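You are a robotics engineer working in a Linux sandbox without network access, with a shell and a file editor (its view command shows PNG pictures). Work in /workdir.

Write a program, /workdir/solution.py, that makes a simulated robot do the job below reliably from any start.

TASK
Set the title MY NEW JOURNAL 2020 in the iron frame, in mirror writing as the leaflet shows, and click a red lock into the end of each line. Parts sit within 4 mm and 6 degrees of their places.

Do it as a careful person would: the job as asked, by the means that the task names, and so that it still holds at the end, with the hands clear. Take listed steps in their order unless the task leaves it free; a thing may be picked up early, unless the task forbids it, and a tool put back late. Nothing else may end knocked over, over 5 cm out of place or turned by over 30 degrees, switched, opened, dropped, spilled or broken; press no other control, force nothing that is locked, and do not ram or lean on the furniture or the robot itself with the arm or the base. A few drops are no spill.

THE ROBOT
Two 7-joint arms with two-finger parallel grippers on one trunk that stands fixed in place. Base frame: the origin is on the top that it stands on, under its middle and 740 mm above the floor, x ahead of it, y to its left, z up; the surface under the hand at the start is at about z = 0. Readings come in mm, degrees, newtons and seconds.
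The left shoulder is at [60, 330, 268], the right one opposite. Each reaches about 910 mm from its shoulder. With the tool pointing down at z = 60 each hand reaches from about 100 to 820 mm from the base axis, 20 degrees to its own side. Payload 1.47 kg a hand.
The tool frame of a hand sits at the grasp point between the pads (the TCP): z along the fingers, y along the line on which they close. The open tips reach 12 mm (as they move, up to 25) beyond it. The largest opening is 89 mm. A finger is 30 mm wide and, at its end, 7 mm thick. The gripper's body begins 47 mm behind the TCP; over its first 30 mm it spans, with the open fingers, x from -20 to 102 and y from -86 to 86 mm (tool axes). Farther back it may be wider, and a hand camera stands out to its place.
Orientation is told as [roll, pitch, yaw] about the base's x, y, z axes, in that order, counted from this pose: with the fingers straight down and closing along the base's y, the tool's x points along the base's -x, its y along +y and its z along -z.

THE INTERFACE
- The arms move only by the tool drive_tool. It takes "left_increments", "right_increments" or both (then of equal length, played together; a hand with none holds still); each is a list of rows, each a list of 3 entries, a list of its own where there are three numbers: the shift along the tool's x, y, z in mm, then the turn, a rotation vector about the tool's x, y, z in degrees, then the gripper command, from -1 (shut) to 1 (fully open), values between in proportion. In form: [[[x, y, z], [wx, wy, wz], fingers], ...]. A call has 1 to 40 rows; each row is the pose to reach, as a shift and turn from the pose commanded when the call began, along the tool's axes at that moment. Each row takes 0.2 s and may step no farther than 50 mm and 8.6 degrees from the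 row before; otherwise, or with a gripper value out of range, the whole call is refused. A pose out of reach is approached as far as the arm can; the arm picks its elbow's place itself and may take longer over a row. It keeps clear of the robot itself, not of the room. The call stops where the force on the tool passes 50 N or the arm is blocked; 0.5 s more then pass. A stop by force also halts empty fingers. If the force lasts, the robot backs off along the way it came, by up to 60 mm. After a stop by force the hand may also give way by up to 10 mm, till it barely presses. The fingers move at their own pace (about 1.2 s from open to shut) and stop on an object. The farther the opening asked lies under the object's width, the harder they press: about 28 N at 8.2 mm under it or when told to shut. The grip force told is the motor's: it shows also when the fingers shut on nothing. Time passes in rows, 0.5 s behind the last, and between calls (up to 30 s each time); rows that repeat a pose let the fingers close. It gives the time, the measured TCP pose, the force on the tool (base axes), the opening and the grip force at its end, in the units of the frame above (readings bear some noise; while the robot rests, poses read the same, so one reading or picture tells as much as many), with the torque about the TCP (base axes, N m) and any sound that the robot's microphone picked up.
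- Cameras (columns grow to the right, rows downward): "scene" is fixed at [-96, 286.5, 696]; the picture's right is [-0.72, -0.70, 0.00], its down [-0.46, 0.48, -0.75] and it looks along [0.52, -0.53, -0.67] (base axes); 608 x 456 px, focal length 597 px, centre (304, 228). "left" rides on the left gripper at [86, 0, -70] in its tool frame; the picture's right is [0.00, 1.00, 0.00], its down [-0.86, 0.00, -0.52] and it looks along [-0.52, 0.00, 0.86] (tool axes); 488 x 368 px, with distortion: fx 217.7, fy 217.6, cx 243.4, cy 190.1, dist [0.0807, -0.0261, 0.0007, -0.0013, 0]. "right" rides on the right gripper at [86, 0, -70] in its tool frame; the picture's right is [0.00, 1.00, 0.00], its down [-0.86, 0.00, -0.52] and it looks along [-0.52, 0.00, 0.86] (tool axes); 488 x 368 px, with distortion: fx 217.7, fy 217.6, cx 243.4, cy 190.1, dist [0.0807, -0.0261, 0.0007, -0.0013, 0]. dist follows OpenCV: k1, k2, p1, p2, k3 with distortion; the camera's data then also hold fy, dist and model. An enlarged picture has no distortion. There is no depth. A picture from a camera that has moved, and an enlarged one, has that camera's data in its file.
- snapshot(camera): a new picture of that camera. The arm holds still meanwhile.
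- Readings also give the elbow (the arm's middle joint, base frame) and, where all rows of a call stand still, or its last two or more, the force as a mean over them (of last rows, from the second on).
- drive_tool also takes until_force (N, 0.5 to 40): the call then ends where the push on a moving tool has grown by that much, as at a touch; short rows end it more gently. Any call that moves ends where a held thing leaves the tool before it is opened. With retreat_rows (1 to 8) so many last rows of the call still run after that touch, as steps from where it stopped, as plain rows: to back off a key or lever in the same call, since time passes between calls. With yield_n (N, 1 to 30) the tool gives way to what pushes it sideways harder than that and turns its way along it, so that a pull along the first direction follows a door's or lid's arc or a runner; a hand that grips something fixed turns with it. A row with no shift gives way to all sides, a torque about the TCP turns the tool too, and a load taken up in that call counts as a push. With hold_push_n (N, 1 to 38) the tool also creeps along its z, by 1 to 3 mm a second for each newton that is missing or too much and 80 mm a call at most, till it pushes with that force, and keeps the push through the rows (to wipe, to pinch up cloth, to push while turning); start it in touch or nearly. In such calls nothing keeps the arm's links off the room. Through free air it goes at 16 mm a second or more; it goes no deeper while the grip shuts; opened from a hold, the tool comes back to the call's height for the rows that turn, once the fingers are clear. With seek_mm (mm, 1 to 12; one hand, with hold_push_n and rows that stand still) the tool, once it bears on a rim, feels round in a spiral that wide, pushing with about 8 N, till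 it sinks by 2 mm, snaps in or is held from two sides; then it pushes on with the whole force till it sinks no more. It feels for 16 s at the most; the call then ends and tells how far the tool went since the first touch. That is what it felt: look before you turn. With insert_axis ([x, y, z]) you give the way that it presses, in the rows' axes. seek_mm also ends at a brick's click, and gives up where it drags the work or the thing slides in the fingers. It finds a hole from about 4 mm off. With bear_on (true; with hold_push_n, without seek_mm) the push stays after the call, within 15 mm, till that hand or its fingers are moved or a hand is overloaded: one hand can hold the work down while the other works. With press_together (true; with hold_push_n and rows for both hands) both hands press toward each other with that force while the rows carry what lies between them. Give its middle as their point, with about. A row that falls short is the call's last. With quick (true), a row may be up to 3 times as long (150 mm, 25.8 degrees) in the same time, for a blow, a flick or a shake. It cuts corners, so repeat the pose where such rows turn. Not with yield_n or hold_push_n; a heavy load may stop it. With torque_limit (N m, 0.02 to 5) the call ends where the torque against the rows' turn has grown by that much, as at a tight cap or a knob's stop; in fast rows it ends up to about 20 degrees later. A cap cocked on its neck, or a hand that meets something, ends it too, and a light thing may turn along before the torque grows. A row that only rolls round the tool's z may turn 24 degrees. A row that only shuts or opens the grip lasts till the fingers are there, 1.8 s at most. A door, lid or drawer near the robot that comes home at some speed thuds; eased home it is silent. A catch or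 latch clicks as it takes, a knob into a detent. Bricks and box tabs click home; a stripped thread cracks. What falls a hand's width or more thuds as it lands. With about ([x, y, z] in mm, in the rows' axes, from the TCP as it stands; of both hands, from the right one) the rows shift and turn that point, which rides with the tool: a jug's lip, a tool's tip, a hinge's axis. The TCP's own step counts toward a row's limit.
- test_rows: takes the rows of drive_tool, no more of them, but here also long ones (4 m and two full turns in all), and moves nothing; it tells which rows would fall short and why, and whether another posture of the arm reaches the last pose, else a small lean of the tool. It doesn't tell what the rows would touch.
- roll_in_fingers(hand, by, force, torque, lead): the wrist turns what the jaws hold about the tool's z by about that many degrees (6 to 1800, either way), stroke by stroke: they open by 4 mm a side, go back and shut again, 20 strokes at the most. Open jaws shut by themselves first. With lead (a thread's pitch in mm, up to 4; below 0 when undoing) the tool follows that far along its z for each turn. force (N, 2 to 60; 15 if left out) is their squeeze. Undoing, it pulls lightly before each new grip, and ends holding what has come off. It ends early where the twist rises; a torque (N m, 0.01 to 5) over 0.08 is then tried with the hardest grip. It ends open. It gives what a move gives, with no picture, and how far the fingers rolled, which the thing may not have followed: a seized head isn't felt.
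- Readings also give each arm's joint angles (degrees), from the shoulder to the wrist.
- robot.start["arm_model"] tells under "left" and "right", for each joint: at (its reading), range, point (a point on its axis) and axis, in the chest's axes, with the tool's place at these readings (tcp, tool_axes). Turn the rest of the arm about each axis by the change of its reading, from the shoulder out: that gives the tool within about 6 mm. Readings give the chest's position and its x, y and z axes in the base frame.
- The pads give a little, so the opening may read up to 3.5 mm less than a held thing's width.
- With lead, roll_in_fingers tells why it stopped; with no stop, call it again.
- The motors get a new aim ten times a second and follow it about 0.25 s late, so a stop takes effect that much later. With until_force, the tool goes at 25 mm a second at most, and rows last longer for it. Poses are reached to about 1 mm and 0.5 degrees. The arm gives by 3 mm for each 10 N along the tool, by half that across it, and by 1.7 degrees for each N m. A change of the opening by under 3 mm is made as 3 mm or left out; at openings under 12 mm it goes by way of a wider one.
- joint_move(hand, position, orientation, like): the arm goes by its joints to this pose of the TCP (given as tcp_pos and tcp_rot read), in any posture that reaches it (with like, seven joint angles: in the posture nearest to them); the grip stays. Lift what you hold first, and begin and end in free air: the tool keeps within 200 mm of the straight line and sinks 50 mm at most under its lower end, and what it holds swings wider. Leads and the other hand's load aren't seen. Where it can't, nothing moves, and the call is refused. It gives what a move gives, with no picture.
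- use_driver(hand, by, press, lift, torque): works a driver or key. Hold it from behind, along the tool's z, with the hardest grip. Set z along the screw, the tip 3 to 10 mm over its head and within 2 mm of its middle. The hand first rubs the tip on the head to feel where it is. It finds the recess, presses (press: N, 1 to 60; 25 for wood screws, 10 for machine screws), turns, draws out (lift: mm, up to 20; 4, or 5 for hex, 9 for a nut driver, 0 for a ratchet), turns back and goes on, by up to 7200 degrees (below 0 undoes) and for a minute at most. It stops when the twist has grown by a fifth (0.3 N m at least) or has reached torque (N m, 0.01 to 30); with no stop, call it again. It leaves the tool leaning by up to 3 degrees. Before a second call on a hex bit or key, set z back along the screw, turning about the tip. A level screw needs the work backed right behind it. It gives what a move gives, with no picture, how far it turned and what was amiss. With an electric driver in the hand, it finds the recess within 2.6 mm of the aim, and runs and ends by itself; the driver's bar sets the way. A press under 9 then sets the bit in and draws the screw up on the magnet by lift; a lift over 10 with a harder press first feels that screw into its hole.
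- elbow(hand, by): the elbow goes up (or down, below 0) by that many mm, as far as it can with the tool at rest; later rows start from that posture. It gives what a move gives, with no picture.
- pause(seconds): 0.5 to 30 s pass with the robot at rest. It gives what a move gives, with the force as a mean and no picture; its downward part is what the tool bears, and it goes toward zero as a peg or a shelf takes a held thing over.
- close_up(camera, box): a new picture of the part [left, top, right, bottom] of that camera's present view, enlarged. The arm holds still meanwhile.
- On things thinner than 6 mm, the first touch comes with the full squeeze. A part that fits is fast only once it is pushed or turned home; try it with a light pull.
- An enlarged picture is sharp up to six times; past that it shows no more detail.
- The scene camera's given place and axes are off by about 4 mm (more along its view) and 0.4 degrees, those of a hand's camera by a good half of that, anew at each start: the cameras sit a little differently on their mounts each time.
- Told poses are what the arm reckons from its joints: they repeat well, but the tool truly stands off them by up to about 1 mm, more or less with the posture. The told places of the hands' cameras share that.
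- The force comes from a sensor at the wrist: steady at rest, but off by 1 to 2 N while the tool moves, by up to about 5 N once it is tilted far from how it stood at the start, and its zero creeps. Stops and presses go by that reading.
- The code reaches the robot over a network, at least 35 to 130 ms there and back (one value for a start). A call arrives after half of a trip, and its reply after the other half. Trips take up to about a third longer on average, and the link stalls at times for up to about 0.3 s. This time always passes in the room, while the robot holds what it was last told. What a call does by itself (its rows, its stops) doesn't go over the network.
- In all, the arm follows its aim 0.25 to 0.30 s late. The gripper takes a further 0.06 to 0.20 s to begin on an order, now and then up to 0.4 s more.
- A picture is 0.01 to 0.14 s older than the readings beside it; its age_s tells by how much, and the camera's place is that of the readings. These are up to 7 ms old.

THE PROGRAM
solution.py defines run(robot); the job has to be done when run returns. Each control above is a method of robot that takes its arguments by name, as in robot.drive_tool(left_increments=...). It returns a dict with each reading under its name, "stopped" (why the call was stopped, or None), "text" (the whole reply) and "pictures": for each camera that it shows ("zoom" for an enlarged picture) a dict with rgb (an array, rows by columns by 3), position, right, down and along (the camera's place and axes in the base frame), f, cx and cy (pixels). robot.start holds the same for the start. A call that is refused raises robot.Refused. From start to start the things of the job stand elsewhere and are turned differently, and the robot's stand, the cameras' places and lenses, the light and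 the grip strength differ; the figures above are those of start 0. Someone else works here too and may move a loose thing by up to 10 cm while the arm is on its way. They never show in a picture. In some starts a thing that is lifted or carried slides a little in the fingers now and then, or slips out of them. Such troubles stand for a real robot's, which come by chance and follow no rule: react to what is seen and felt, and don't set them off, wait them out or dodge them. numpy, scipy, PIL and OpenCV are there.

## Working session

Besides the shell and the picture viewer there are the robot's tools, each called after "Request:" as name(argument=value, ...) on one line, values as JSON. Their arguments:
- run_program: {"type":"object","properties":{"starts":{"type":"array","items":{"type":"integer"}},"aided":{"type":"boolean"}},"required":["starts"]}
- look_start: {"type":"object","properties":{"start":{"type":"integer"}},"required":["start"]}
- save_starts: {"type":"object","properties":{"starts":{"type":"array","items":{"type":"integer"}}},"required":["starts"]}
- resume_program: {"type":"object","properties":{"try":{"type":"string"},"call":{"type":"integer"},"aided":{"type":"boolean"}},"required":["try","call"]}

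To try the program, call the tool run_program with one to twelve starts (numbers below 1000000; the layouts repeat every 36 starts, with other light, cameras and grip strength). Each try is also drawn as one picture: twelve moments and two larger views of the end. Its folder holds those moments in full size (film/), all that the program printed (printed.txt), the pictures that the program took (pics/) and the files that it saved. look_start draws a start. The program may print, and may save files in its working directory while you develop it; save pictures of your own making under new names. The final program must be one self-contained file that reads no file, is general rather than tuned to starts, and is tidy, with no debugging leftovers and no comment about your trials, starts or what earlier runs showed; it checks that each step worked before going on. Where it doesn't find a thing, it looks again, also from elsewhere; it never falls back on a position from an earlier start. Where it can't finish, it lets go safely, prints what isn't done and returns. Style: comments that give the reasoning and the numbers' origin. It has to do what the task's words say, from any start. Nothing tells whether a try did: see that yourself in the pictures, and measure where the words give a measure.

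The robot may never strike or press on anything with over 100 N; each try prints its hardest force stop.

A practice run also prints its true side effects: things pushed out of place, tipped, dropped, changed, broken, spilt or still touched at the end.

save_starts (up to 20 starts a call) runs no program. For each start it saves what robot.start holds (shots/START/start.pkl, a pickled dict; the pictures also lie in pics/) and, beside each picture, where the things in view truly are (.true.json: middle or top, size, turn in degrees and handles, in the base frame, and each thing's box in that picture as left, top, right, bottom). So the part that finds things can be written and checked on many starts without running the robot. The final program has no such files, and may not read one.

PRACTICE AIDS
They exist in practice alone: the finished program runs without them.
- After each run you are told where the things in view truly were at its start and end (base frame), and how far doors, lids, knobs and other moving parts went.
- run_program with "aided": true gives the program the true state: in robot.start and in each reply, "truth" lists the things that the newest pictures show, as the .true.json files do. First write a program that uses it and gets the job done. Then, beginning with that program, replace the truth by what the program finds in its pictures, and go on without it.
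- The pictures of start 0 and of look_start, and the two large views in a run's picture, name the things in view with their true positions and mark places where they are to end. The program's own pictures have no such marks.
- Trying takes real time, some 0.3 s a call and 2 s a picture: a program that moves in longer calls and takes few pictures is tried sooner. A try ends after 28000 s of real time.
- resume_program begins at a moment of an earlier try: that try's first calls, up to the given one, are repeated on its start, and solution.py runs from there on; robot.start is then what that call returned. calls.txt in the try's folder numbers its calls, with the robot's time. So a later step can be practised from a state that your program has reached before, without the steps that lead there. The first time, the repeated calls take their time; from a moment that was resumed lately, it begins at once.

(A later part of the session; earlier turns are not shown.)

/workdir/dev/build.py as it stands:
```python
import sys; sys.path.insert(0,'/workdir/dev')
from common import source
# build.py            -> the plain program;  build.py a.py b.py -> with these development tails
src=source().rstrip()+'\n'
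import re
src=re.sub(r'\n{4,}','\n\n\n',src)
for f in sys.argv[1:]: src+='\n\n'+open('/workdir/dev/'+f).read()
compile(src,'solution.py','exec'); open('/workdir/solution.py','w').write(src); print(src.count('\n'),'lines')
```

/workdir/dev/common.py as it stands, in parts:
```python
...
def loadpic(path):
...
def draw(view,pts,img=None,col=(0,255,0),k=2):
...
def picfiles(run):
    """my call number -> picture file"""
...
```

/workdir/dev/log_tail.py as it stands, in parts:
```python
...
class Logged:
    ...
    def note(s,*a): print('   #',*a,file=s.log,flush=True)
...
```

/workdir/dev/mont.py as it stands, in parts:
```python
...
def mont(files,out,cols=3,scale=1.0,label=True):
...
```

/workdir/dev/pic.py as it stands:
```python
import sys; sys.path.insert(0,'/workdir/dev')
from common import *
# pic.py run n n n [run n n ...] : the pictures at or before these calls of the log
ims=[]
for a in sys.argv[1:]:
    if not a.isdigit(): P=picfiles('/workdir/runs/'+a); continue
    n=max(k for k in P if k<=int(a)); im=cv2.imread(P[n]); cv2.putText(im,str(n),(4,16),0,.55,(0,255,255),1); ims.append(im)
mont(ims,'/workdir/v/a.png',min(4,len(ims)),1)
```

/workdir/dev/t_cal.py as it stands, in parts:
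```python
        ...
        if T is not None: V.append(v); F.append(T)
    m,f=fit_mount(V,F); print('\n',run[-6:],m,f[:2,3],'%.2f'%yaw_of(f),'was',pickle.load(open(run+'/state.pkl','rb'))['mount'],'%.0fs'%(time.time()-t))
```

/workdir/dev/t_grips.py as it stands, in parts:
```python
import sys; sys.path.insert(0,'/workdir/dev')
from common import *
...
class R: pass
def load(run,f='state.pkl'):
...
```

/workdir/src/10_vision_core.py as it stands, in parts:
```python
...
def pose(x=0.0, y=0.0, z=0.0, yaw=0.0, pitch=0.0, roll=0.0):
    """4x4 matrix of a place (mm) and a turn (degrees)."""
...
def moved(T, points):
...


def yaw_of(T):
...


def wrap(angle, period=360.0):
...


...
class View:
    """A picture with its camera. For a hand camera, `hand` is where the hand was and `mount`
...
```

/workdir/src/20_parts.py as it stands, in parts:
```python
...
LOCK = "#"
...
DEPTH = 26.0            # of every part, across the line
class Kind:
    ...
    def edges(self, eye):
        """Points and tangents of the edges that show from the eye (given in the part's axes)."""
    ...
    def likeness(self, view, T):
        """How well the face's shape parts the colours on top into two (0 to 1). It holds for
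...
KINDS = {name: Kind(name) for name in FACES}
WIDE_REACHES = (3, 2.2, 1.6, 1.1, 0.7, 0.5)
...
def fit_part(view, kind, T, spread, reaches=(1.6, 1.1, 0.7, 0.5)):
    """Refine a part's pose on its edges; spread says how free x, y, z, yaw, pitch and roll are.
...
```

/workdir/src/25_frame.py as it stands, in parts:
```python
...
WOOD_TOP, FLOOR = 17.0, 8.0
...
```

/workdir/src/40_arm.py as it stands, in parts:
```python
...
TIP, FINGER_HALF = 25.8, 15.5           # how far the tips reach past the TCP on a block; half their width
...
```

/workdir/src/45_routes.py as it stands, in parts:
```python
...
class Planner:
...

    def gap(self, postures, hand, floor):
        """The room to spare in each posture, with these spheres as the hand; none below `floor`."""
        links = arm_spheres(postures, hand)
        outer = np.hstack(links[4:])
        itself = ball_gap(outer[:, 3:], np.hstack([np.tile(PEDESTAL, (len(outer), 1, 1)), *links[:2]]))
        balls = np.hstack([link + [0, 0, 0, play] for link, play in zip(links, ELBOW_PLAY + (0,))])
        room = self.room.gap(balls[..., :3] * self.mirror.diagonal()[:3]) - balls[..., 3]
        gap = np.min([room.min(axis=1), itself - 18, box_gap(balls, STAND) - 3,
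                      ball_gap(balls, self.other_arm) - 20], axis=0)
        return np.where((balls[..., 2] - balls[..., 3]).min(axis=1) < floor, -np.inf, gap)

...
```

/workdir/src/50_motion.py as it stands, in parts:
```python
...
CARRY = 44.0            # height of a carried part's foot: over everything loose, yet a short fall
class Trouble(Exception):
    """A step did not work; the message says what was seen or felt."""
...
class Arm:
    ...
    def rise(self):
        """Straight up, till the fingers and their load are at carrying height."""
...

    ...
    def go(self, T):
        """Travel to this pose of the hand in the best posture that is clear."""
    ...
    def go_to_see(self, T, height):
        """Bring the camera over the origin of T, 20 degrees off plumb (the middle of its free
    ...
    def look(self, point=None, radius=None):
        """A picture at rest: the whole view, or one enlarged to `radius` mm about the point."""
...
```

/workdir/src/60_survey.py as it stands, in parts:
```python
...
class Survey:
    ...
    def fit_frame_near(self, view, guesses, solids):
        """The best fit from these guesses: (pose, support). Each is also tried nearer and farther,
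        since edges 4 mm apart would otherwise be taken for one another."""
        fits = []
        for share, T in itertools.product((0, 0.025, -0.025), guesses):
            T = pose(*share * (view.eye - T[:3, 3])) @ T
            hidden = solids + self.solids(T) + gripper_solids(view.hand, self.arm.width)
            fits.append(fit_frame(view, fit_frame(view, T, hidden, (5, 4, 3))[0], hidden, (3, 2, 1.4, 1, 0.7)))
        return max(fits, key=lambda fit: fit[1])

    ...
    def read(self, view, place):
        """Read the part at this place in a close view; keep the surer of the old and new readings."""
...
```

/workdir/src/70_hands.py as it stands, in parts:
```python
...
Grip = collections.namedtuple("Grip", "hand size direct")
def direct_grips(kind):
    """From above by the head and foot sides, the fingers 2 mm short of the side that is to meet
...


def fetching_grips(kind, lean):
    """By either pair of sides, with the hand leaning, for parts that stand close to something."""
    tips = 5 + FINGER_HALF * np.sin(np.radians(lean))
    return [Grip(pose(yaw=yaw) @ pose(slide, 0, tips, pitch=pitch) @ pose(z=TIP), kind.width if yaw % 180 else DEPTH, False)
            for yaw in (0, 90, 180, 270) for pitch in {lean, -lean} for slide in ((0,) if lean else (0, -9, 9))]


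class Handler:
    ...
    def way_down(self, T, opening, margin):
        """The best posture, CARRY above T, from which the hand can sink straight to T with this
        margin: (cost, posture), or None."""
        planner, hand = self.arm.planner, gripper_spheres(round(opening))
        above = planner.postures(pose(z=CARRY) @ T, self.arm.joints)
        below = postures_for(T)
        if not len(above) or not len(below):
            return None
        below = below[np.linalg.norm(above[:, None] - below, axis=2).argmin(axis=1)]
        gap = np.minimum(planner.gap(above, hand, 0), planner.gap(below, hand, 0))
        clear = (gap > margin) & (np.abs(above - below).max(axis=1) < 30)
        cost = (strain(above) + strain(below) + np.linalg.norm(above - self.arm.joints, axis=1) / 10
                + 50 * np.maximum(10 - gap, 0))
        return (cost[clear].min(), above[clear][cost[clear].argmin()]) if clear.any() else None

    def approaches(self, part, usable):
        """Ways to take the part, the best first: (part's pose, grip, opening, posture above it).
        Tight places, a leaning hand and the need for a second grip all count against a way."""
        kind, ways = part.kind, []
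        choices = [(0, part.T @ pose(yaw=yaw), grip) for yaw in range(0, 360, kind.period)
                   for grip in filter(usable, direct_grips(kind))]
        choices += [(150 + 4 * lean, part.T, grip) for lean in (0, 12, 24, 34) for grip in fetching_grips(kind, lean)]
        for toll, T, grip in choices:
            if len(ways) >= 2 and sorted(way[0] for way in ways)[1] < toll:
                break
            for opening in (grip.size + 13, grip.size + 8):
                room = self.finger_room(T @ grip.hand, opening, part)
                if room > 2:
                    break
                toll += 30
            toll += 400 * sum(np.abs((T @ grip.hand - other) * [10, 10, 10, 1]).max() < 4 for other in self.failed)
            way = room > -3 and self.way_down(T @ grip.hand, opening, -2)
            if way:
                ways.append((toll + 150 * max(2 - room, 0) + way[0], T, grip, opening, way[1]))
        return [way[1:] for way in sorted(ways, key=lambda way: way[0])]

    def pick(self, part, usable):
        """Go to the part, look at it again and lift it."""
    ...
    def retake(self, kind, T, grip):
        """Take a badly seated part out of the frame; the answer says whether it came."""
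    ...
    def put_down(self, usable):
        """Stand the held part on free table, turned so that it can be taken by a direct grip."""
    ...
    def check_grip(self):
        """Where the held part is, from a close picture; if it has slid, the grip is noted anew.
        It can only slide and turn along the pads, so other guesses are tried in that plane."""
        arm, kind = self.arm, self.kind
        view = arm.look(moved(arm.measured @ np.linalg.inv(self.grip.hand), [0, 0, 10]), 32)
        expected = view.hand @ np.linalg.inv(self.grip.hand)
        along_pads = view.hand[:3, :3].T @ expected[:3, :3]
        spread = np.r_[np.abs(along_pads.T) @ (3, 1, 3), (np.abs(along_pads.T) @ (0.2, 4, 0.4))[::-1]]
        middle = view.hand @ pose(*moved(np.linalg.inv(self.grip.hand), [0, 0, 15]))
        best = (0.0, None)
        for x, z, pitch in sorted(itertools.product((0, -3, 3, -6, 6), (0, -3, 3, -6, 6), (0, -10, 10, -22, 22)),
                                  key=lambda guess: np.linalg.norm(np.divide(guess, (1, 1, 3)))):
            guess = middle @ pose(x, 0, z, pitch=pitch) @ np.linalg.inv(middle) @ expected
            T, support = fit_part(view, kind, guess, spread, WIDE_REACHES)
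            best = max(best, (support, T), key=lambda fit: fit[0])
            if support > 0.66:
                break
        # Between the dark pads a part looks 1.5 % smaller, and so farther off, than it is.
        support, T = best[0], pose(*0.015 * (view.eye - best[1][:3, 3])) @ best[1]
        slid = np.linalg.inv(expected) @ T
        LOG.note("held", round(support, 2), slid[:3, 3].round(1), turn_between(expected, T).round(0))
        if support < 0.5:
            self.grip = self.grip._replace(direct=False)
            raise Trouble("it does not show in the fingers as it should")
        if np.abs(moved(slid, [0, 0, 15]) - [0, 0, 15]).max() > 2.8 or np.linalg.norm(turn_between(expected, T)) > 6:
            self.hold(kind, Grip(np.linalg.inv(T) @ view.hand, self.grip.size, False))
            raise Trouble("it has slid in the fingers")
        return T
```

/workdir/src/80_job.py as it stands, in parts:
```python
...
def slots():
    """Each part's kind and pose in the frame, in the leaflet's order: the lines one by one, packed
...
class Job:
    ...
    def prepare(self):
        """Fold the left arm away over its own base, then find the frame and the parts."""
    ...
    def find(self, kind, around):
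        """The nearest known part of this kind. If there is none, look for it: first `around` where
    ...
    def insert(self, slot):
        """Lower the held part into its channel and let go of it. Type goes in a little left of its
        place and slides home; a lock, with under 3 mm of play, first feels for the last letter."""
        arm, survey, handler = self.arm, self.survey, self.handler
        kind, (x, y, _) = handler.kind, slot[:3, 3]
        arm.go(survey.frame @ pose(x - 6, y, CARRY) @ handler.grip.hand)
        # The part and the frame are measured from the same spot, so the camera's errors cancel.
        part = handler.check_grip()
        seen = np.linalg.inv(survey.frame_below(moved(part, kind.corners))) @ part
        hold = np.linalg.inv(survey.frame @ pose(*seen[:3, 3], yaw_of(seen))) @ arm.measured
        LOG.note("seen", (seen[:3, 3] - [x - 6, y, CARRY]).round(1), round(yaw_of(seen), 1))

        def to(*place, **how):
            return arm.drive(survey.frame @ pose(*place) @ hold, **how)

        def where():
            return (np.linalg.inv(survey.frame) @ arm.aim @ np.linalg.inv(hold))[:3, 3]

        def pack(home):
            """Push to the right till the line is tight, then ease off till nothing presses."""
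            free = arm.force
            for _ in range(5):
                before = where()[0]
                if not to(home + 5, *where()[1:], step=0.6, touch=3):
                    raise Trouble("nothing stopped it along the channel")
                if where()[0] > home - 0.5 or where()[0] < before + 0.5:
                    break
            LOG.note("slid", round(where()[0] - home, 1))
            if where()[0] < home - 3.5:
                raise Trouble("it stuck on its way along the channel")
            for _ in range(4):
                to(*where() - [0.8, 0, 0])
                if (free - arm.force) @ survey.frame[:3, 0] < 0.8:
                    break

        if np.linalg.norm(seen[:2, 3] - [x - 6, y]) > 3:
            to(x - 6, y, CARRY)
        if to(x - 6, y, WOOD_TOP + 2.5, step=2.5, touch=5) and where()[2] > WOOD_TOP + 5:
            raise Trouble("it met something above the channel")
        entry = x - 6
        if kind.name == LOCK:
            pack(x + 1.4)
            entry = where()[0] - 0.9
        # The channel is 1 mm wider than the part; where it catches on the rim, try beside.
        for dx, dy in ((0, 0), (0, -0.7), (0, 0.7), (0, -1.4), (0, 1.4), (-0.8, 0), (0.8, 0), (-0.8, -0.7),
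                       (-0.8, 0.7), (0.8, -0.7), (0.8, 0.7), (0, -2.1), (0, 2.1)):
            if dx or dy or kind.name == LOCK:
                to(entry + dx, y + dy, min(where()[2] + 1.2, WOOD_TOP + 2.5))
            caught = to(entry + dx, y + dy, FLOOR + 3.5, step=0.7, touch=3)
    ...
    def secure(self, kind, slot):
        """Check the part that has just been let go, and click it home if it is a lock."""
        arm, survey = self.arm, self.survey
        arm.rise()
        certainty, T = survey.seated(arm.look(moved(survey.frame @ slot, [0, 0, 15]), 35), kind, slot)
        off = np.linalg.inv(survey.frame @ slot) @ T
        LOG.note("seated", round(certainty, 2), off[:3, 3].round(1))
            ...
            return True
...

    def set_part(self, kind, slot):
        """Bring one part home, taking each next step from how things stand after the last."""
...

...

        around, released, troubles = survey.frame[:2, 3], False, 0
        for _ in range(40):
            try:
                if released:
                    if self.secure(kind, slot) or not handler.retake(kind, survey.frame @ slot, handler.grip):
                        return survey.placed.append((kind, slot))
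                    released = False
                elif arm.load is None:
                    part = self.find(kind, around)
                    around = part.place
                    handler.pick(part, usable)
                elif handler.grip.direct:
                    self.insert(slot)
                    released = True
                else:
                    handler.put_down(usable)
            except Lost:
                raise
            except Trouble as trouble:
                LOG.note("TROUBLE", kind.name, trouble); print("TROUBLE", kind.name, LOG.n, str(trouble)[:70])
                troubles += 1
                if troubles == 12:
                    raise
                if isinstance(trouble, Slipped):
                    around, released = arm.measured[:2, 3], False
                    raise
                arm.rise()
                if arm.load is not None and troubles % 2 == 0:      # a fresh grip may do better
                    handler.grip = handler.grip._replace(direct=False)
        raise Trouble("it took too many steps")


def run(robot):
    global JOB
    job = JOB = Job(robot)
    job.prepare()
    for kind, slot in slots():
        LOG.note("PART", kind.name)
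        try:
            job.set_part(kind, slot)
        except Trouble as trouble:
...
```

```bash
cd /workdir; sed -n '/^268 /,/^279 /p;/^303 /,/^335 /p' runs/017_start6/log.txt | cut -c1-150; python3 dev/pic.py 017_start6 272 280 281 293 017_start7 271
```

```text
268 drive t369 [220.2,-113.2,72.0] [-0.1,-11.9,-156.8] F[0.0,-0.3,-0.3] w26.0 by[-8.0,0.0,-37.9] q[52,-14,-2,159,7,46,21]
269 drive t370 [220.1,-113.1,71.7] [-0.1,-11.9,-156.7] F[-0.1,-0.2,-0.3] w38.8 by[-0.0,0.0,-0.0] q[52,-14,-2,159,7,46,21]
270 joint t372 [211.4,-106.3,80.4] [0.0,-0.1,-66.8] F[0.1,0.0,-0.4] w38.8 q[56,-24,0,168,0,36,-57] dq[0,0,0,0,0,0,0]
271 test_ every row is in reach
272 pause t374 [211.5,-106.3,80.5] [0.0,-0.1,-66.9] F[0.0,-0.1,-0.5] w38.8
273 close
274 drive t375 [209.5,-105.4,68.5] [-0.1,-0.1,-66.9] F[0.1,-0.1,-0.1] w38.8 by[1.2,-0.7,12.0] q[56,-21,0,168,0,33,-57]
275 drive t378 [210.0,-105.1,37.0] [0.0,-0.1,-66.9] F[-0.2,-0.3,0.0] w38.8 by[-0.0,0.0,32.0] q[56,-13,0,169,0,24,-57]
276 drive t380 [209.9,-105.1,36.0] [0.0,-0.1,-66.9] F[0.0,-0.1,0.0] w26.0 by[-0.0,0.0,-0.0] q[56,-13,0,169,0,24,-57]
277 drive t381 [209.9,-104.8,81.0] [-0.1,-0.1,-66.9] F[-0.1,0.1,-0.2] w26.0 by[-0.0,0.0,-44.0] q[56,-24,0,168,0,37,-57]
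278 joint t385 [350.0,-96.8,80.9] [-0.1,0.2,104.4] F[-0.5,-0.2,-0.4] w26.0 q[39,-3,0,148,0,35,114] dq[-5,0,5,0,0,0,0]
279 pause t386 [349.7,-96.3,80.6] [-0.1,0.2,104.5] F[-0.4,-0.1,-0.3] w26.0
303 drive t417 [347.0,-94.4,80.8] [0.0,0.2,104.5] F[-0.2,-0.2,-0.6] w26.0 by[0.1,0.0,-33.7] q[34,-3,6,148,0,35,115]
304 joint t418 [217.5,-124.1,80.5] [0.0,0.1,104.4] F[-0.1,0.0,-0.1] w26.0 q[53,-27,0,170,0,37,128] dq[-2,0,3,0,2,0,-1]
305 test_ every row is in reach
306 drive t423 [217.5,-124.5,39.6] [0.0,0.2,104.5] F[-0.2,-0.5,-0.2] w26.0 by[0.0,0.0,41.0] q[49,-16,4,171,2,25,127]
307 drive t424 [217.5,-124.3,38.7] [0.0,0.1,104.5] F[-0.3,-0.4,-0.3] w26.0 by[-0.0,0.0,5.0] q[49,-16,4,171,2,25,127] STOP touch
308 drive t426 [217.7,-124.2,38.7] [0.0,0.1,104.4] F[-0.4,-0.2,-0.2] w36.0 by[-0.0,0.0,-0.0] q[49,-16,4,171,2,25,127]
309 drive t427 [217.2,-125.1,70.4] [-0.1,0.1,104.4] F[-0.3,-0.3,-0.5] w36.0 by[-0.0,0.0,-31.3] q[49,-25,4,170,3,34,126]
310 drive t428 [217.3,-124.9,70.2] [0.0,0.1,104.4] F[-0.3,-0.2,-0.5] w38.8 by[-0.0,0.0,-0.0] q[49,-25,4,170,3,34,126]
311 joint t429 [217.2,-124.5,80.9] [-0.1,0.1,104.5] F[-0.2,0.0,-0.2] w38.8 q[53,-27,0,170,0,37,128] dq[-3,0,4,0,3,0,-2]
312 test_ every row is in reach
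313 pause t430 [217.3,-124.7,80.8] [0.0,0.1,104.4] F[-0.1,0.0,-0.4] w38.8
314 close
315 drive t431 [217.6,-122.2,68.6] [0.0,0.2,104.5] F[-0.2,-0.6,0.0] w38.8 by[-2.2,-1.2,12.0] q[49,-24,4,170,3,34,126]
316 drive t435 [218.1,-121.6,36.4] [0.0,0.1,104.4] F[-0.3,0.1,0.1] w38.8 by[-0.0,0.0,32.0] q[49,-15,5,171,3,24,126]
317 drive t436 [218.2,-121.5,36.4] [0.0,0.1,104.4] F[-0.2,0.0,0.3] w26.0 by[-0.0,0.0,-0.0] q[49,-15,5,171,3,24,126]
318 drive t438 [217.8,-122.0,80.7] [0.0,0.1,104.5] F[0.0,0.0,-0.4] w26.0 by[-0.0,0.0,-44.0] q[51,-26,3,169,2,37,127]
319 joint t440 [348.9,-96.8,80.6] [0.0,0.1,104.4] F[-0.6,0.1,-0.2] w26.0 q[39,-3,0,148,0,35,114] dq[3,0,-4,0,-1,0,1]
320 pause t441 [348.9,-96.8,80.7] [0.0,0.1,104.4] F[-0.3,0.0,-0.1] w26.0
321 close
   # held 0.68 [-1.2 -0.1  0.3] [ 0. -1. -0.]
322 snaps
   # frame 0.89 [ 0.  -0.2 -0.4]
   # seen [ 0.2 -0.4  0.6] -0.1
323 drive t443 [348.1,-97.0,55.4] [0.0,0.1,104.4] F[-0.2,-0.4,0.0] w26.0 by[0.3,0.7,24.9] q[42,1,-3,149,0,30,115]
324 drive t446 [348.4,-97.3,48.1] [0.0,0.1,104.4] F[0.0,-0.3,-0.2] w26.0 by[-0.0,0.0,8.0] q[42,2,-3,149,0,28,115]
   # down 0 0 11.5
325 drive t450 [346.8,-91.3,48.2] [-0.1,0.2,104.5] F[0.6,-0.4,0.0] w26.0 by[-11.0,-0.0,-0.0] q[43,2,-3,149,0,29,116] STOP touch
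   # slid 0.0
326 drive t450 [346.9,-92.2,48.4] [-0.2,0.1,104.4] F[1.1,0.7,0.0] w26.0 by[0.8,0.0,0.0] q[43,2,-3,149,0,28,115]
327 drive t452 [347.0,-92.4,44.6] [-0.1,0.1,104.4] F[0.2,-0.1,0.3] w26.0 by[-0.0,0.0,9.5] q[42,3,-3,149,0,28,115] STOP touch
   # floor 8.5
328 drive t454 [346.9,-92.4,44.5] [0.0,0.2,104.4] F[-0.2,-0.2,-0.1] w32.0 by[-0.0,0.0,-0.0] q[42,3,-3,149,0,28,115]
329 drive t455 [348.1,-91.7,70.3] [-0.1,0.1,104.4] F[-0.1,0.0,-0.2] w32.0 by[0.0,0.0,-25.4] q[42,-1,-3,148,0,33,116]
330 pause t456 [347.9,-91.9,70.1] [0.0,0.1,104.4] F[-0.2,-0.1,-0.3] w32.0
331 close
   # seated 0.6 [-1.   0.2  0.2]
   # PART O
332 drive t458 [347.9,-91.8,70.2] [-0.1,0.1,104.4] F[-0.3,-0.1,-0.3] w38.8 by[-0.0,0.0,0.0] q[42,-1,-3,148,0,33,116]
333 joint t460 [132.8,-53.1,80.1] [-0.1,0.3,-163.7] F[0.0,0.1,0.0] w38.8 q[75,-20,0,165,0,36,59] dq[-3,0,4,0,2,0,-1]
334 test_ every row is in reach
335 pause t461 [133.3,-52.9,80.2] [-0.1,0.2,-163.9] F[-0.1,0.0,-0.2] w38.8
```

View /workdir/v/a.png

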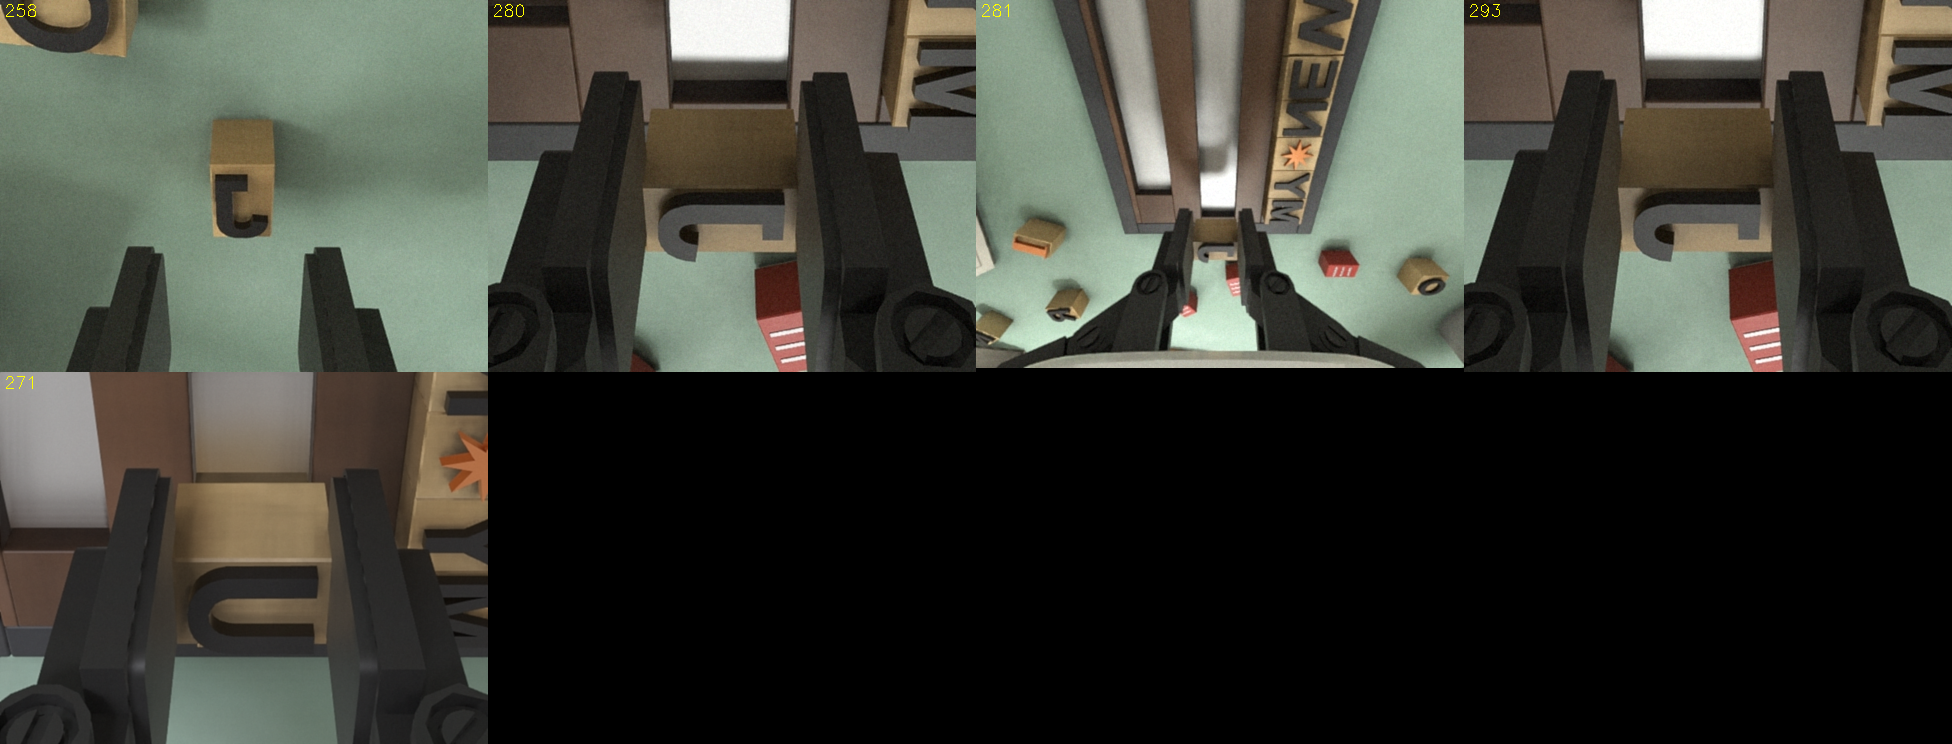

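```bash
cd /workdir; cat > dev/t_j.py <<'E'
import sys; sys.path.insert(0,'/workdir/dev')
from t_grips import *
np.set_printoptions(precision=1)
ims=[]
for s,n,name in ((6,280,'J'),(6,321,'J'),(7,271,'U')):
    run=f'/workdir/runs/017_start{s}'; P=picfiles(run); st=pickle.load(open(run+'/state.pkl','rb'))
    v=View(loadpic(P[n]),st['mount']); k=KINDS[name]; side=int(abs(wrap(yaw_of(v.hand)-yaw_of(st['frame'])))>90)
    E=v.hand@np.linalg.inv(direct_grips(k)[side].hand); R=[]
    for x,z,p in itertools.product((0,-3,3),(0,-3,3,-6),(0,-8,8)):
        T,sup=fit_part(v,k,E@pose(x,0,z)@pose(z=15)@pose(pitch=p)@pose(z=-15),(3,1,3,0.4,4,0.2),WIDE_REACHES); D=np.linalg.inv(E)@T
        R.append((round(sup,2),round(k.likeness(v,T),2),tuple(D[:3,3].round(1).tolist()),round(np.degrees(D[0,2])),(x,z,p),T))
    R.sort(key=lambda r:-r[0]*r[1]); print(s,n)
    for r in R[:5]+R[-2:]: print('  ',r[:5])
    print('  first',[r[:5] for r in R if r[4]==(0,0,0)])
    T=R[0][5]; ims.append(draw(v,moved(T,k.edges(moved(np.linalg.inv(T),v.eye))[0]))[80:620,220:760])
mont(ims,'/workdir/v/a.png',3,1)
E
python3 dev/t_j.py; grep -A22 "^271 " runs/017_start7/log.txt | cut -c1-150
```

```text
6 280
   (0.69, 0.5, (2.7, -0.2, -3.2), 0, (0, 3, -8))
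   (0.67, 0.5, (-0.6, -0.1, -0.6), 1, (-3, 3, -8))
   (0.68, 0.49, (2.9, -0.2, -3.3), 0, (3, -3, -8))
   (0.63, 0.5, (-0.6, -0.1, -0.7), 1, (-3, 3, 0))
   (0.61, 0.51, (-0.3, -0.1, -1.0), 1, (0, 0, 0))
   (0.5, 0.0, (5.0, -0.2, 1.0), -5, (3, 3, -8))
   (0.43, 0.0, (1.0, -0.2, 0.0), 13, (3, 3, 8))
  first [(0.61, 0.51, (-0.3, -0.1, -1.0), 1, (0, 0, 0))]
6 321
   (0.67, 0.46, (0.0, -0.2, -0.9), -2, (-3, 0, -8))
   (0.67, 0.46, (0.0, -0.2, -1.0), -2, (-3, 3, 0))
   (0.66, 0.46, (0.1, -0.2, -1.1), -2, (0, 0, -8))
   (0.66, 0.46, (0.2, -0.2, -1.2), -2, (0, -3, -8))
   (0.66, 0.46, (0.3, -0.2, -1.3), -2, (3, -6, -8))
   (0.45, 0.0, (2.8, -0.1, -0.0), -1, (3, 0, -8))
   (0.47, 0.0, (2.7, -0.2, 1.1), -3, (3, 3, -8))
  first [(0.67, 0.44, (0.3, -0.2, -1.3), -1, (0, 0, 0))]
7 271
   (0.61, 0.66, (0.7, -0.5, -0.8), -1, (0, 3, -8))
   (0.61, 0.62, (1.1, -0.4, -1.5), 0, (3, -3, 0))
   (0.63, 0.6, (-1.5, -0.3, -2.8), 8, (0, -3, 8))
   (0.6, 0.63, (0.7, -0.5, -0.9), 0, (-3, 0, 0))
   (0.57, 0.66, (0.9, -0.5, -1.0), 0, (0, 0, -8))
   (0.35, 0.06, (-3.9, -0.1, -3.8), 8, (-3, -3, 8))
   (0.34, 0.06, (-3.3, -0.2, -4.3), 8, (0, -6, 8))
  first [(0.56, 0.63, (0.8, -0.5, -1.0), 0, (0, 0, 0))]
271 close
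   # held 0.64 [-7.7 -1.2  6. ] [0. 4. 0.]
   # TROUBLE U it has slid in the fingers
272 joint t381 [215.3,-82.6,74.1] [-0.3,-4.3,-88.5] F[0.5,0.4,-0.5] w25.9 q[59,-15,0,161,-4,38,-30] dq[-1,0,1,0,1,0,-1]
273 test_ every row is in reach
274 drive t386 [216.2,-82.5,36.6] [-0.3,-4.2,-88.5] F[0.2,0.4,0.1] w25.9 by[2.9,0.1,40.9] q[57,-7,2,162,-4,29,-29] STOP touch
275 drive t387 [216.2,-82.5,36.5] [-0.3,-4.2,-88.5] F[0.4,0.3,0.0] w35.9 by[0.0,0.0,-0.0] q[57,-7,2,162,-4,29,-29]
276 drive t388 [216.0,-82.7,71.4] [-0.2,-4.1,-88.5] F[0.4,0.1,0.0] w35.9 by[-2.4,-0.1,-34.2] q[57,-14,2,161,-3,37,-30]
277 drive t390 [216.0,-82.7,71.2] [-0.3,-4.2,-88.5] F[0.2,-0.1,0.0] w38.9 by[-0.0,0.0,-0.0] q[57,-14,2,161,-3,37,-30]
278 joint t390 [215.0,-77.3,80.4] [-0.1,-0.2,-88.4] F[0.1,0.3,0.1] w38.9 q[59,-18,0,163,0,35,-33] dq[0,0,0,0,0,0,0]
279 test_ every row is in reach
280 pause t392 [215.0,-77.3,80.3] [-0.2,-0.3,-88.5] F[0.3,0.4,-0.2] w38.9
281 close
   # TROUBLE U it has been moved
282 joint t393 [215.4,-85.0,80.3] [0.0,0.3,-88.9] F[0.5,0.3,-0.5] w38.9 q[58,-19,0,164,0,35,-34] dq[0,0,0,0,0,0,0]
283 test_ every row is in reach
284 pause t394 [215.4,-84.9,80.3] [0.0,0.2,-88.9] F[0.4,0.2,-0.4] w38.9
285 close
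286 drive t395 [215.2,-85.1,68.2] [0.0,0.1,-88.1] F[0.5,0.4,-0.1] w38.9 by[-0.0,0.0,12.0] q[58,-17,0,165,0,32,-34]
287 drive t399 [215.8,-85.3,36.7] [0.0,0.1,-88.1] F[0.1,0.5,0.1] w38.9 by[-0.0,0.0,32.0] q[58,-9,0,166,0,24,-35]
288 drive t400 [215.7,-85.3,36.7] [0.0,0.1,-88.1] F[0.1,0.2,0.1] w25.9 by[-0.0,0.0,-0.0] q[58,-9,0,166,0,24,-35]
289 drive t401 [215.2,-85.7,80.8] [0.0,0.1,-88.1] F[0.2,0.4,-0.4] w25.9 by[-0.0,0.0,-44.0] q[57,-20,0,164,0,35,-35]
290 joint t403 [344.5,-148.1,80.8] [-0.1,0.1,-88.6] F[0.5,0.2,-0.3] w25.9 q[33,-9,0,155,0,35,-59] dq[0,0,0,0,0,0,0]
```

View /workdir/v/a.png

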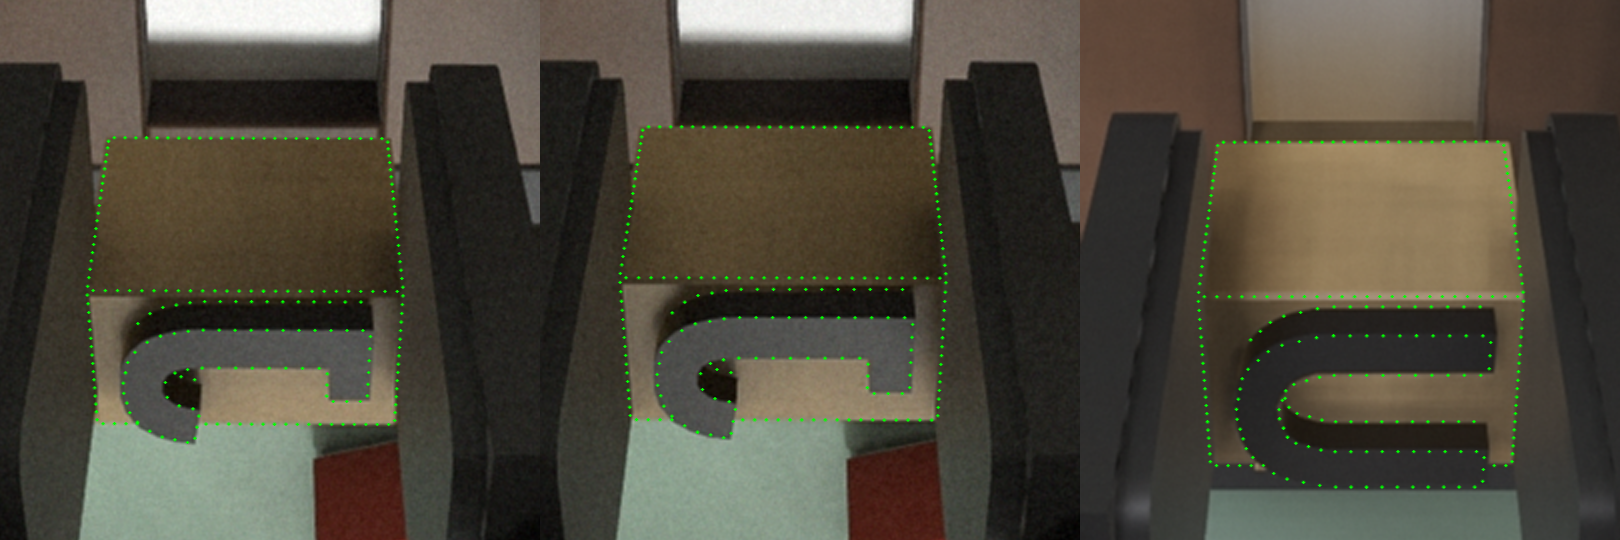

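```bash
cd /workdir; cat > dev/t_held.py <<'E'
import sys; sys.path.insert(0,'/workdir/dev')
from t_grips import *
from multiprocessing import Pool
np.set_printoptions(precision=1)
def one(run):
    P=picfiles(run); st=pickle.load(open(run+'/state.pkl','rb')); L=open(run+'/log.txt').read().split('\n'); out=[]
    for i,l in enumerate(L):
        if 'PART' in l: name=l.split()[-1]
        if '# held' in l:
            n=int(L[i-1].split()[0]); v=View(loadpic(P[n]),st['mount']); k=KINDS[name]; side=int(abs(wrap(yaw_of(v.hand)-yaw_of(st['frame'])))>90)
            E=v.hand@np.linalg.inv(direct_grips(k)[side].hand); R=[]
            ray=E[:3,3]+[0,0,15]-v.eye; ray/=np.linalg.norm(ray)
            for d in (0,3,-3,6):
                T,sup=fit_part(v,k,pose(*ray*d)@E,(3,1,3,0.4,4,0.2),WIDE_REACHES); D=np.linalg.inv(E)@T
                R.append((sup,k.likeness(v,T),D[2,3]))
            fl=[x for x in L[i:i+40] if 'floor' in x or 'TROUBLE' in x or 'seen' in x]
            try: dz=float(fl[1].split()[-1])-8-float(fl[0].split('[')[1].split(']')[0].split()[2]); dz=-dz
            except Exception: dz=np.nan
            out.append((run[-9:],n,name,np.array(R),dz))
    return out
if __name__=='__main__':
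    O=sum(Pool(8).map(one,[os.path.dirname(f) for f in sorted(glob.glob('/workdir/runs/01[67]*/state.pkl'))]),[])
    pickle.dump(O,open('/tmp/held.pkl','wb'))
    s=np.array([o[3][0,0] for o in O]); l=np.array([o[3][0,1] for o in O])
    print(len(O),np.percentile(s,[0,2,10,50]).round(2).tolist(),np.percentile(l,[0,2,10,50]).round(2).tolist())
    for o in sorted(O,key=lambda o:o[3][0,0]*o[3][0,1])[:14]: print(o[:3],o[3].round(2).tolist(),round(o[4],1))
    dz=np.array([o[4] for o in O]); ok=np.isfinite(dz)
    for nm,e in (('first',[o[3][0,2] for o in O]),('best',[o[3][np.argmax(o[3][:,0]*o[3][:,1]),2] for o in O]),('bestsup',[o[3][np.argmax(o[3][:,0]),2] for o in O]),('zero',np.zeros(len(O)))):
        d=(np.array(e)-dz)[ok]; print(nm,d.mean().round(2),d.std().round(2),np.percentile(d,[0,100]))
E
nproc; OMP_NUM_THREADS=1 python3 dev/t_held.py
```

```text
2
230 [0.54, 0.57, 0.63, 0.71] [0.07, 0.24, 0.28, 0.57]
('16_start6', 198, 'M') [[0.57, 0.07, -0.94], [0.64, 0.08, -1.61], [0.6, 0.08, 1.65], [0.61, 0.08, -1.97]] nan
('16_start5', 269, 'R') [[0.64, 0.18, -0.33], [0.62, 0.19, -0.42], [0.66, 0.18, -0.25], [0.61, 0.19, -0.51]] nan
('7_start11', 337, 'R') [[0.56, 0.24, -0.96], [0.55, 0.24, -1.06], [0.57, 0.24, -0.88], [0.58, 0.24, -1.15]] 0.4
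('17_start2', 491, 'R') [[0.61, 0.24, -1.62], [0.58, 0.25, -1.75], [0.6, 0.24, -1.48], [0.57, 0.25, -1.93]] -0.4
('16_start5', 243, 'U') [[0.75, 0.21, -0.96], [0.74, 0.21, -1.06], [0.75, 0.2, -0.87], [0.74, 0.21, -1.14]] nan
('16_start5', 134, 'N') [[0.69, 0.23, -1.42], [0.67, 0.23, -1.52], [0.69, 0.23, -1.4], [0.65, 0.22, -1.61]] nan
('16_start1', 277, 'U') [[0.66, 0.24, -1.47], [0.66, 0.24, -1.52], [0.7, 0.24, -1.3], [0.65, 0.25, -1.57]] nan
('16_start0', 294, 'R') [[0.66, 0.24, -0.78], [0.66, 0.25, -0.85], [0.68, 0.24, -0.69], [0.66, 0.25, -0.89]] nan
('17_start3', 293, 'U') [[0.69, 0.25, -0.97], [0.69, 0.25, -1.11], [0.69, 0.25, -0.83], [0.69, 0.25, -1.17]] -0.5
('16_start2', 434, 'R') [[0.68, 0.25, -3.6], [0.65, 0.26, -3.83], [0.71, 0.24, -3.31], [0.61, 0.26, -4.04]] nan
('7_start11', 313, 'U') [[0.65, 0.27, -1.2], [0.64, 0.27, -1.26], [0.65, 0.27, -1.09], [0.63, 0.27, -1.29]] 0.1
('17_start9', 274, 'J') [[0.66, 0.26, -1.19], [0.68, 0.27, -1.32], [0.66, 0.26, -1.03], [0.69, 0.28, -1.51]] -0.5
('17_start6', 178, 'N') [[0.7, 0.25, -1.7], [0.68, 0.25, -1.79], [0.72, 0.26, -1.53], [0.7, 0.25, -1.79]] 0.5
('16_start5', 177, 'W') [[0.73, 0.25, -0.7], [0.72, 0.25, -0.74], [0.73, 0.25, -0.67], [0.72, 0.25, -0.75]] nan
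first -0.94 0.72 [-2.7  1.6]
best -0.92 0.72 [-2.7  1.9]
bestsup -0.91 0.74 [-2.7  1.9]
zero 0.31 0.78 [-0.8  4.3]
```

```bash
cd /workdir; python3 - <<'E'
import re
def sub(f,a,b,c=1):
    s=open('src/'+f).read(); assert s.count(a)>=1,(f,a); open('src/'+f,'w').write(s.replace(a,b) if c==0 else s.replace(a,b,c))
sub('45_routes.py','''    def gap(self, postures, hand, floor):
        """The room to spare in each posture, with these spheres as the hand; none below `floor`."""''','''    def gap(self, postures, hand, floor, own=18):
        """The room to spare in each posture, with these spheres as the hand; none below `floor`.
        `own` is kept from the arm's own base and upper arm; the robot itself insists on 6 mm."""''')
sub('45_routes.py','itself - 18,','itself - own,')
sub('70_hands.py','gap = np.minimum(planner.gap(above, hand, 0), planner.gap(below, hand, 0))','gap = np.minimum(planner.gap(above, hand, 0, own=12), planner.gap(below, hand, 0, own=8))')
sub('70_hands.py','''    tips = 5 + FINGER_HALF * np.sin(np.radians(lean))
    return [Grip(pose(yaw=yaw) @ pose(slide, 0, tips, pitch=pitch) @ pose(z=TIP), kind.width if yaw % 180 else DEPTH, False)
            for yaw in (0, 90, 180, 270) for pitch in {lean, -lean} for slide in ((0,) if lean else (0, -9, 9))]
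''','''    tips, grips = 5 + FINGER_HALF * np.sin(np.radians(lean)), []
    for yaw, side in itertools.product((0, 90, 180, 270), (1, -1)):
        size, length = (kind.width, DEPTH) if yaw % 180 else (DEPTH, kind.width)
        # The fingers may also take it nearer to one end, as long as they cover a good corner of it.
        slides = (0, length / 2 - 7) if lean else (0, 9) if side > 0 else (9,)
        grips += [Grip(pose(yaw=yaw) @ pose(side * slide, 0, tips, pitch=side * lean) @ pose(z=TIP), size, False)
                  for slide in slides]
    return grips
''')
sub('70_hands.py','for lean in (0, 12, 24, 34) for grip','for lean in (0, 12, 24, 34, 45) for grip')
sub('70_hands.py','''        best = (0.0, None)
        for x, z, pitch''','''        fits = []
        for x, z, pitch''')
sub('70_hands.py','''            best = max(best, (support, T), key=lambda fit: fit[0])
            if support > 0.66:
                break
        # Between the dark pads a part looks 1.5 % smaller, and so farther off, than it is.
        support, T = best[0], pose(*0.015 * (view.eye - best[1][:3, 3])) @ best[1]
''','''            # The pads' edges can pass for the part's, so the face and a short slide count too.
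            merit = support + 0.3 * kind.likeness(view, T) - np.linalg.norm((T - expected)[:3, 3]) / 100
            fits.append((merit, support, T))
            if merit > 0.7:
                break
        _, support, T = max(fits, key=lambda fit: fit[0])
        # Between the dark pads a part looks 1.5 % smaller, and so farther off, than it is.
        T = pose(*0.015 * (view.eye - T[:3, 3])) @ T
''')
sub('80_job.py','''        kind, (x, y, _) = handler.kind, slot[:3, 3]
        arm.go(survey.frame @ pose(x - 6, y, CARRY) @ handler.grip.hand)''','''        kind, (x, y, _) = handler.kind, slot[:3, 3]
        entry = x - (6 if kind.name == LOCK else 10)
        arm.go(survey.frame @ pose(entry, y, CARRY) @ handler.grip.hand)''')
sub('80_job.py','[x - 6, y, CARRY]','[entry, y, CARRY]')
sub('80_job.py','''        if np.linalg.norm(seen[:2, 3] - [x - 6, y]) > 3:
            to(x - 6, y, CARRY)
        if to(x - 6, y, WOOD_TOP + 2.5, step=2.5, touch=5) and where()[2] > WOOD_TOP + 5:
            raise Trouble("it met something above the channel")
        entry = x - 6
''','''        if np.linalg.norm(seen[:2, 3] - [entry, y]) > 3:
            to(entry, y, CARRY)
        if to(entry, y, WOOD_TOP + 2.5, step=2.5, touch=5) and where()[2] > WOOD_TOP + 5:
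            raise Trouble("it met something above the channel")
''')
sub('80_job.py','''            if where()[0] < home - 3.5:''','''            if where()[0] < home - 4.5:         # more than the picture of the held part can be off''')
s=open('src/80_job.py').read()
i=s.index('        around, released, troubles')
s=s[:i]+'''        around, released, troubles = survey.frame[:2, 3], False, 0
        for _ in range(40):
            try:
                arm.rise()
                if released:
                    if self.secure(kind, slot) or not handler.retake(kind, survey.frame @ slot, handler.grip):
                        return survey.placed.append((kind, slot))
                    released = False
                elif arm.load is None:
                    part = self.find(kind, around)
                    around = part.place
                    handler.pick(part, usable)
                elif handler.grip.direct:
                    self.insert(slot)
                    released = True
                else:
                    handler.put_down(usable)
            except Lost:
                raise
            except Trouble as trouble:
                LOG.note("TROUBLE", kind.name, trouble); print("TROUBLE", kind.name, LOG.n, str(trouble)[:70])
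                troubles += 1
                if troubles == 12:
                    raise
                if isinstance(trouble, Slipped):
                    around, released = arm.measured[:2, 3], False
                elif arm.load is not None and troubles % 2 == 0:      # a fresh grip may do better
                    handler.grip = handler.grip._replace(direct=False)
        raise Trouble("it took too many steps")

    def withdraw(self):
        """Stand whatever is still held on the table, and take the hand up over the frame."""
        arm = self.arm
        with contextlib.suppress(Trouble):
            arm.rise()
            if arm.load is not None:
                self.handler.put_down(lambda grip: True)
        with contextlib.suppress(Trouble):
            any(arm.go_to_see(self.survey.frame @ pose(yaw=yaw), 170) for yaw in (0, 180, 90, 270))


def run(robot):
    global JOB
    job = JOB = Job(robot)
    todo = slots()
    try:
        job.prepare()
        while todo:
            LOG.note("PART", todo[0][0].name)
            job.set_part(*todo[0])
            del todo[0]
    except Trouble as trouble:
        print(f"Stopped: {trouble}. Not set:", *(kind.name for kind, _ in todo))
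    job.withdraw()
    job.arm.look(job.survey.frame[:3, 3], 95)
'''
open('src/80_job.py','w').write(s)
sub('80_job.py','''        arm, survey = self.arm, self.survey
        arm.rise()
        certainty''','''        arm, survey = self.arm, self.survey
        certainty''')
E
python3 dev/t_grips.py runs/017_start3 runs/017_start11; python3 dev/build.py log_tail.py
```

```text
runs/017_start3 10s M:D s0 g71 f31 r1 | Y:F24 s16 g47 f4 r1 | *:D s57 g11 f11 r2 | N:D s0 g122 f45 r1 | E:D s0 g78 f21 r1 | W:Dn s1 g44 f3 r1 | J:F24 s3 g48 f43 r1 | O:F12 s19 g23 f25 r1 | U:D s0 g28 f15 r1 | R:D s0 g92 f22 r1 | N:D s0 g79 f35 r1 | A:D s50 g9 f76 r1 | L:D s58 g32 f70 r1 | 2:D s0 g70 f22 r1 | 0:D s0 g53 f70 r1 | 2:F45 s37 g9 f108 r2 | 0:F45 s15 g11 f100 r2 | #:D s0 g124 f11 r1 | #:F24 s6 g72 f16 r1 | #:D s0 g119 f74 r1
runs/017_start11 9s M:D s0 g49 f20 r1 | Y:F34 s2 g32 f5 r1 | *:D s0 g141 f26 r1 | N:D s0 g69 f25 r1 | E:D s0 g48 f100 r1 | W:F24 s3 g41 f50 r1 | J:F24 s1 g44 f32 r1 | O:D s18 g25 f19 r1 | U:F12 s18 g15 f55 r1 | R:D s0 g119 f14 r1 | N:F12n s1 g91 f2 r1 | A:D s0 g50 f115 r1 | L:F12 s2 g60 f8 r1 | 2:D s27 g17 f20 r1 | 0:D s0 g29 f78 r1 | 2:F34 s5 g43 f5 r1 | 0:F34 s16 g14 f35 r1 | #:D s72 g27 f57 r1 | #:D s0 g146 f19 r1 | #:D s0 g102 f47 r1
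1701 lines
```

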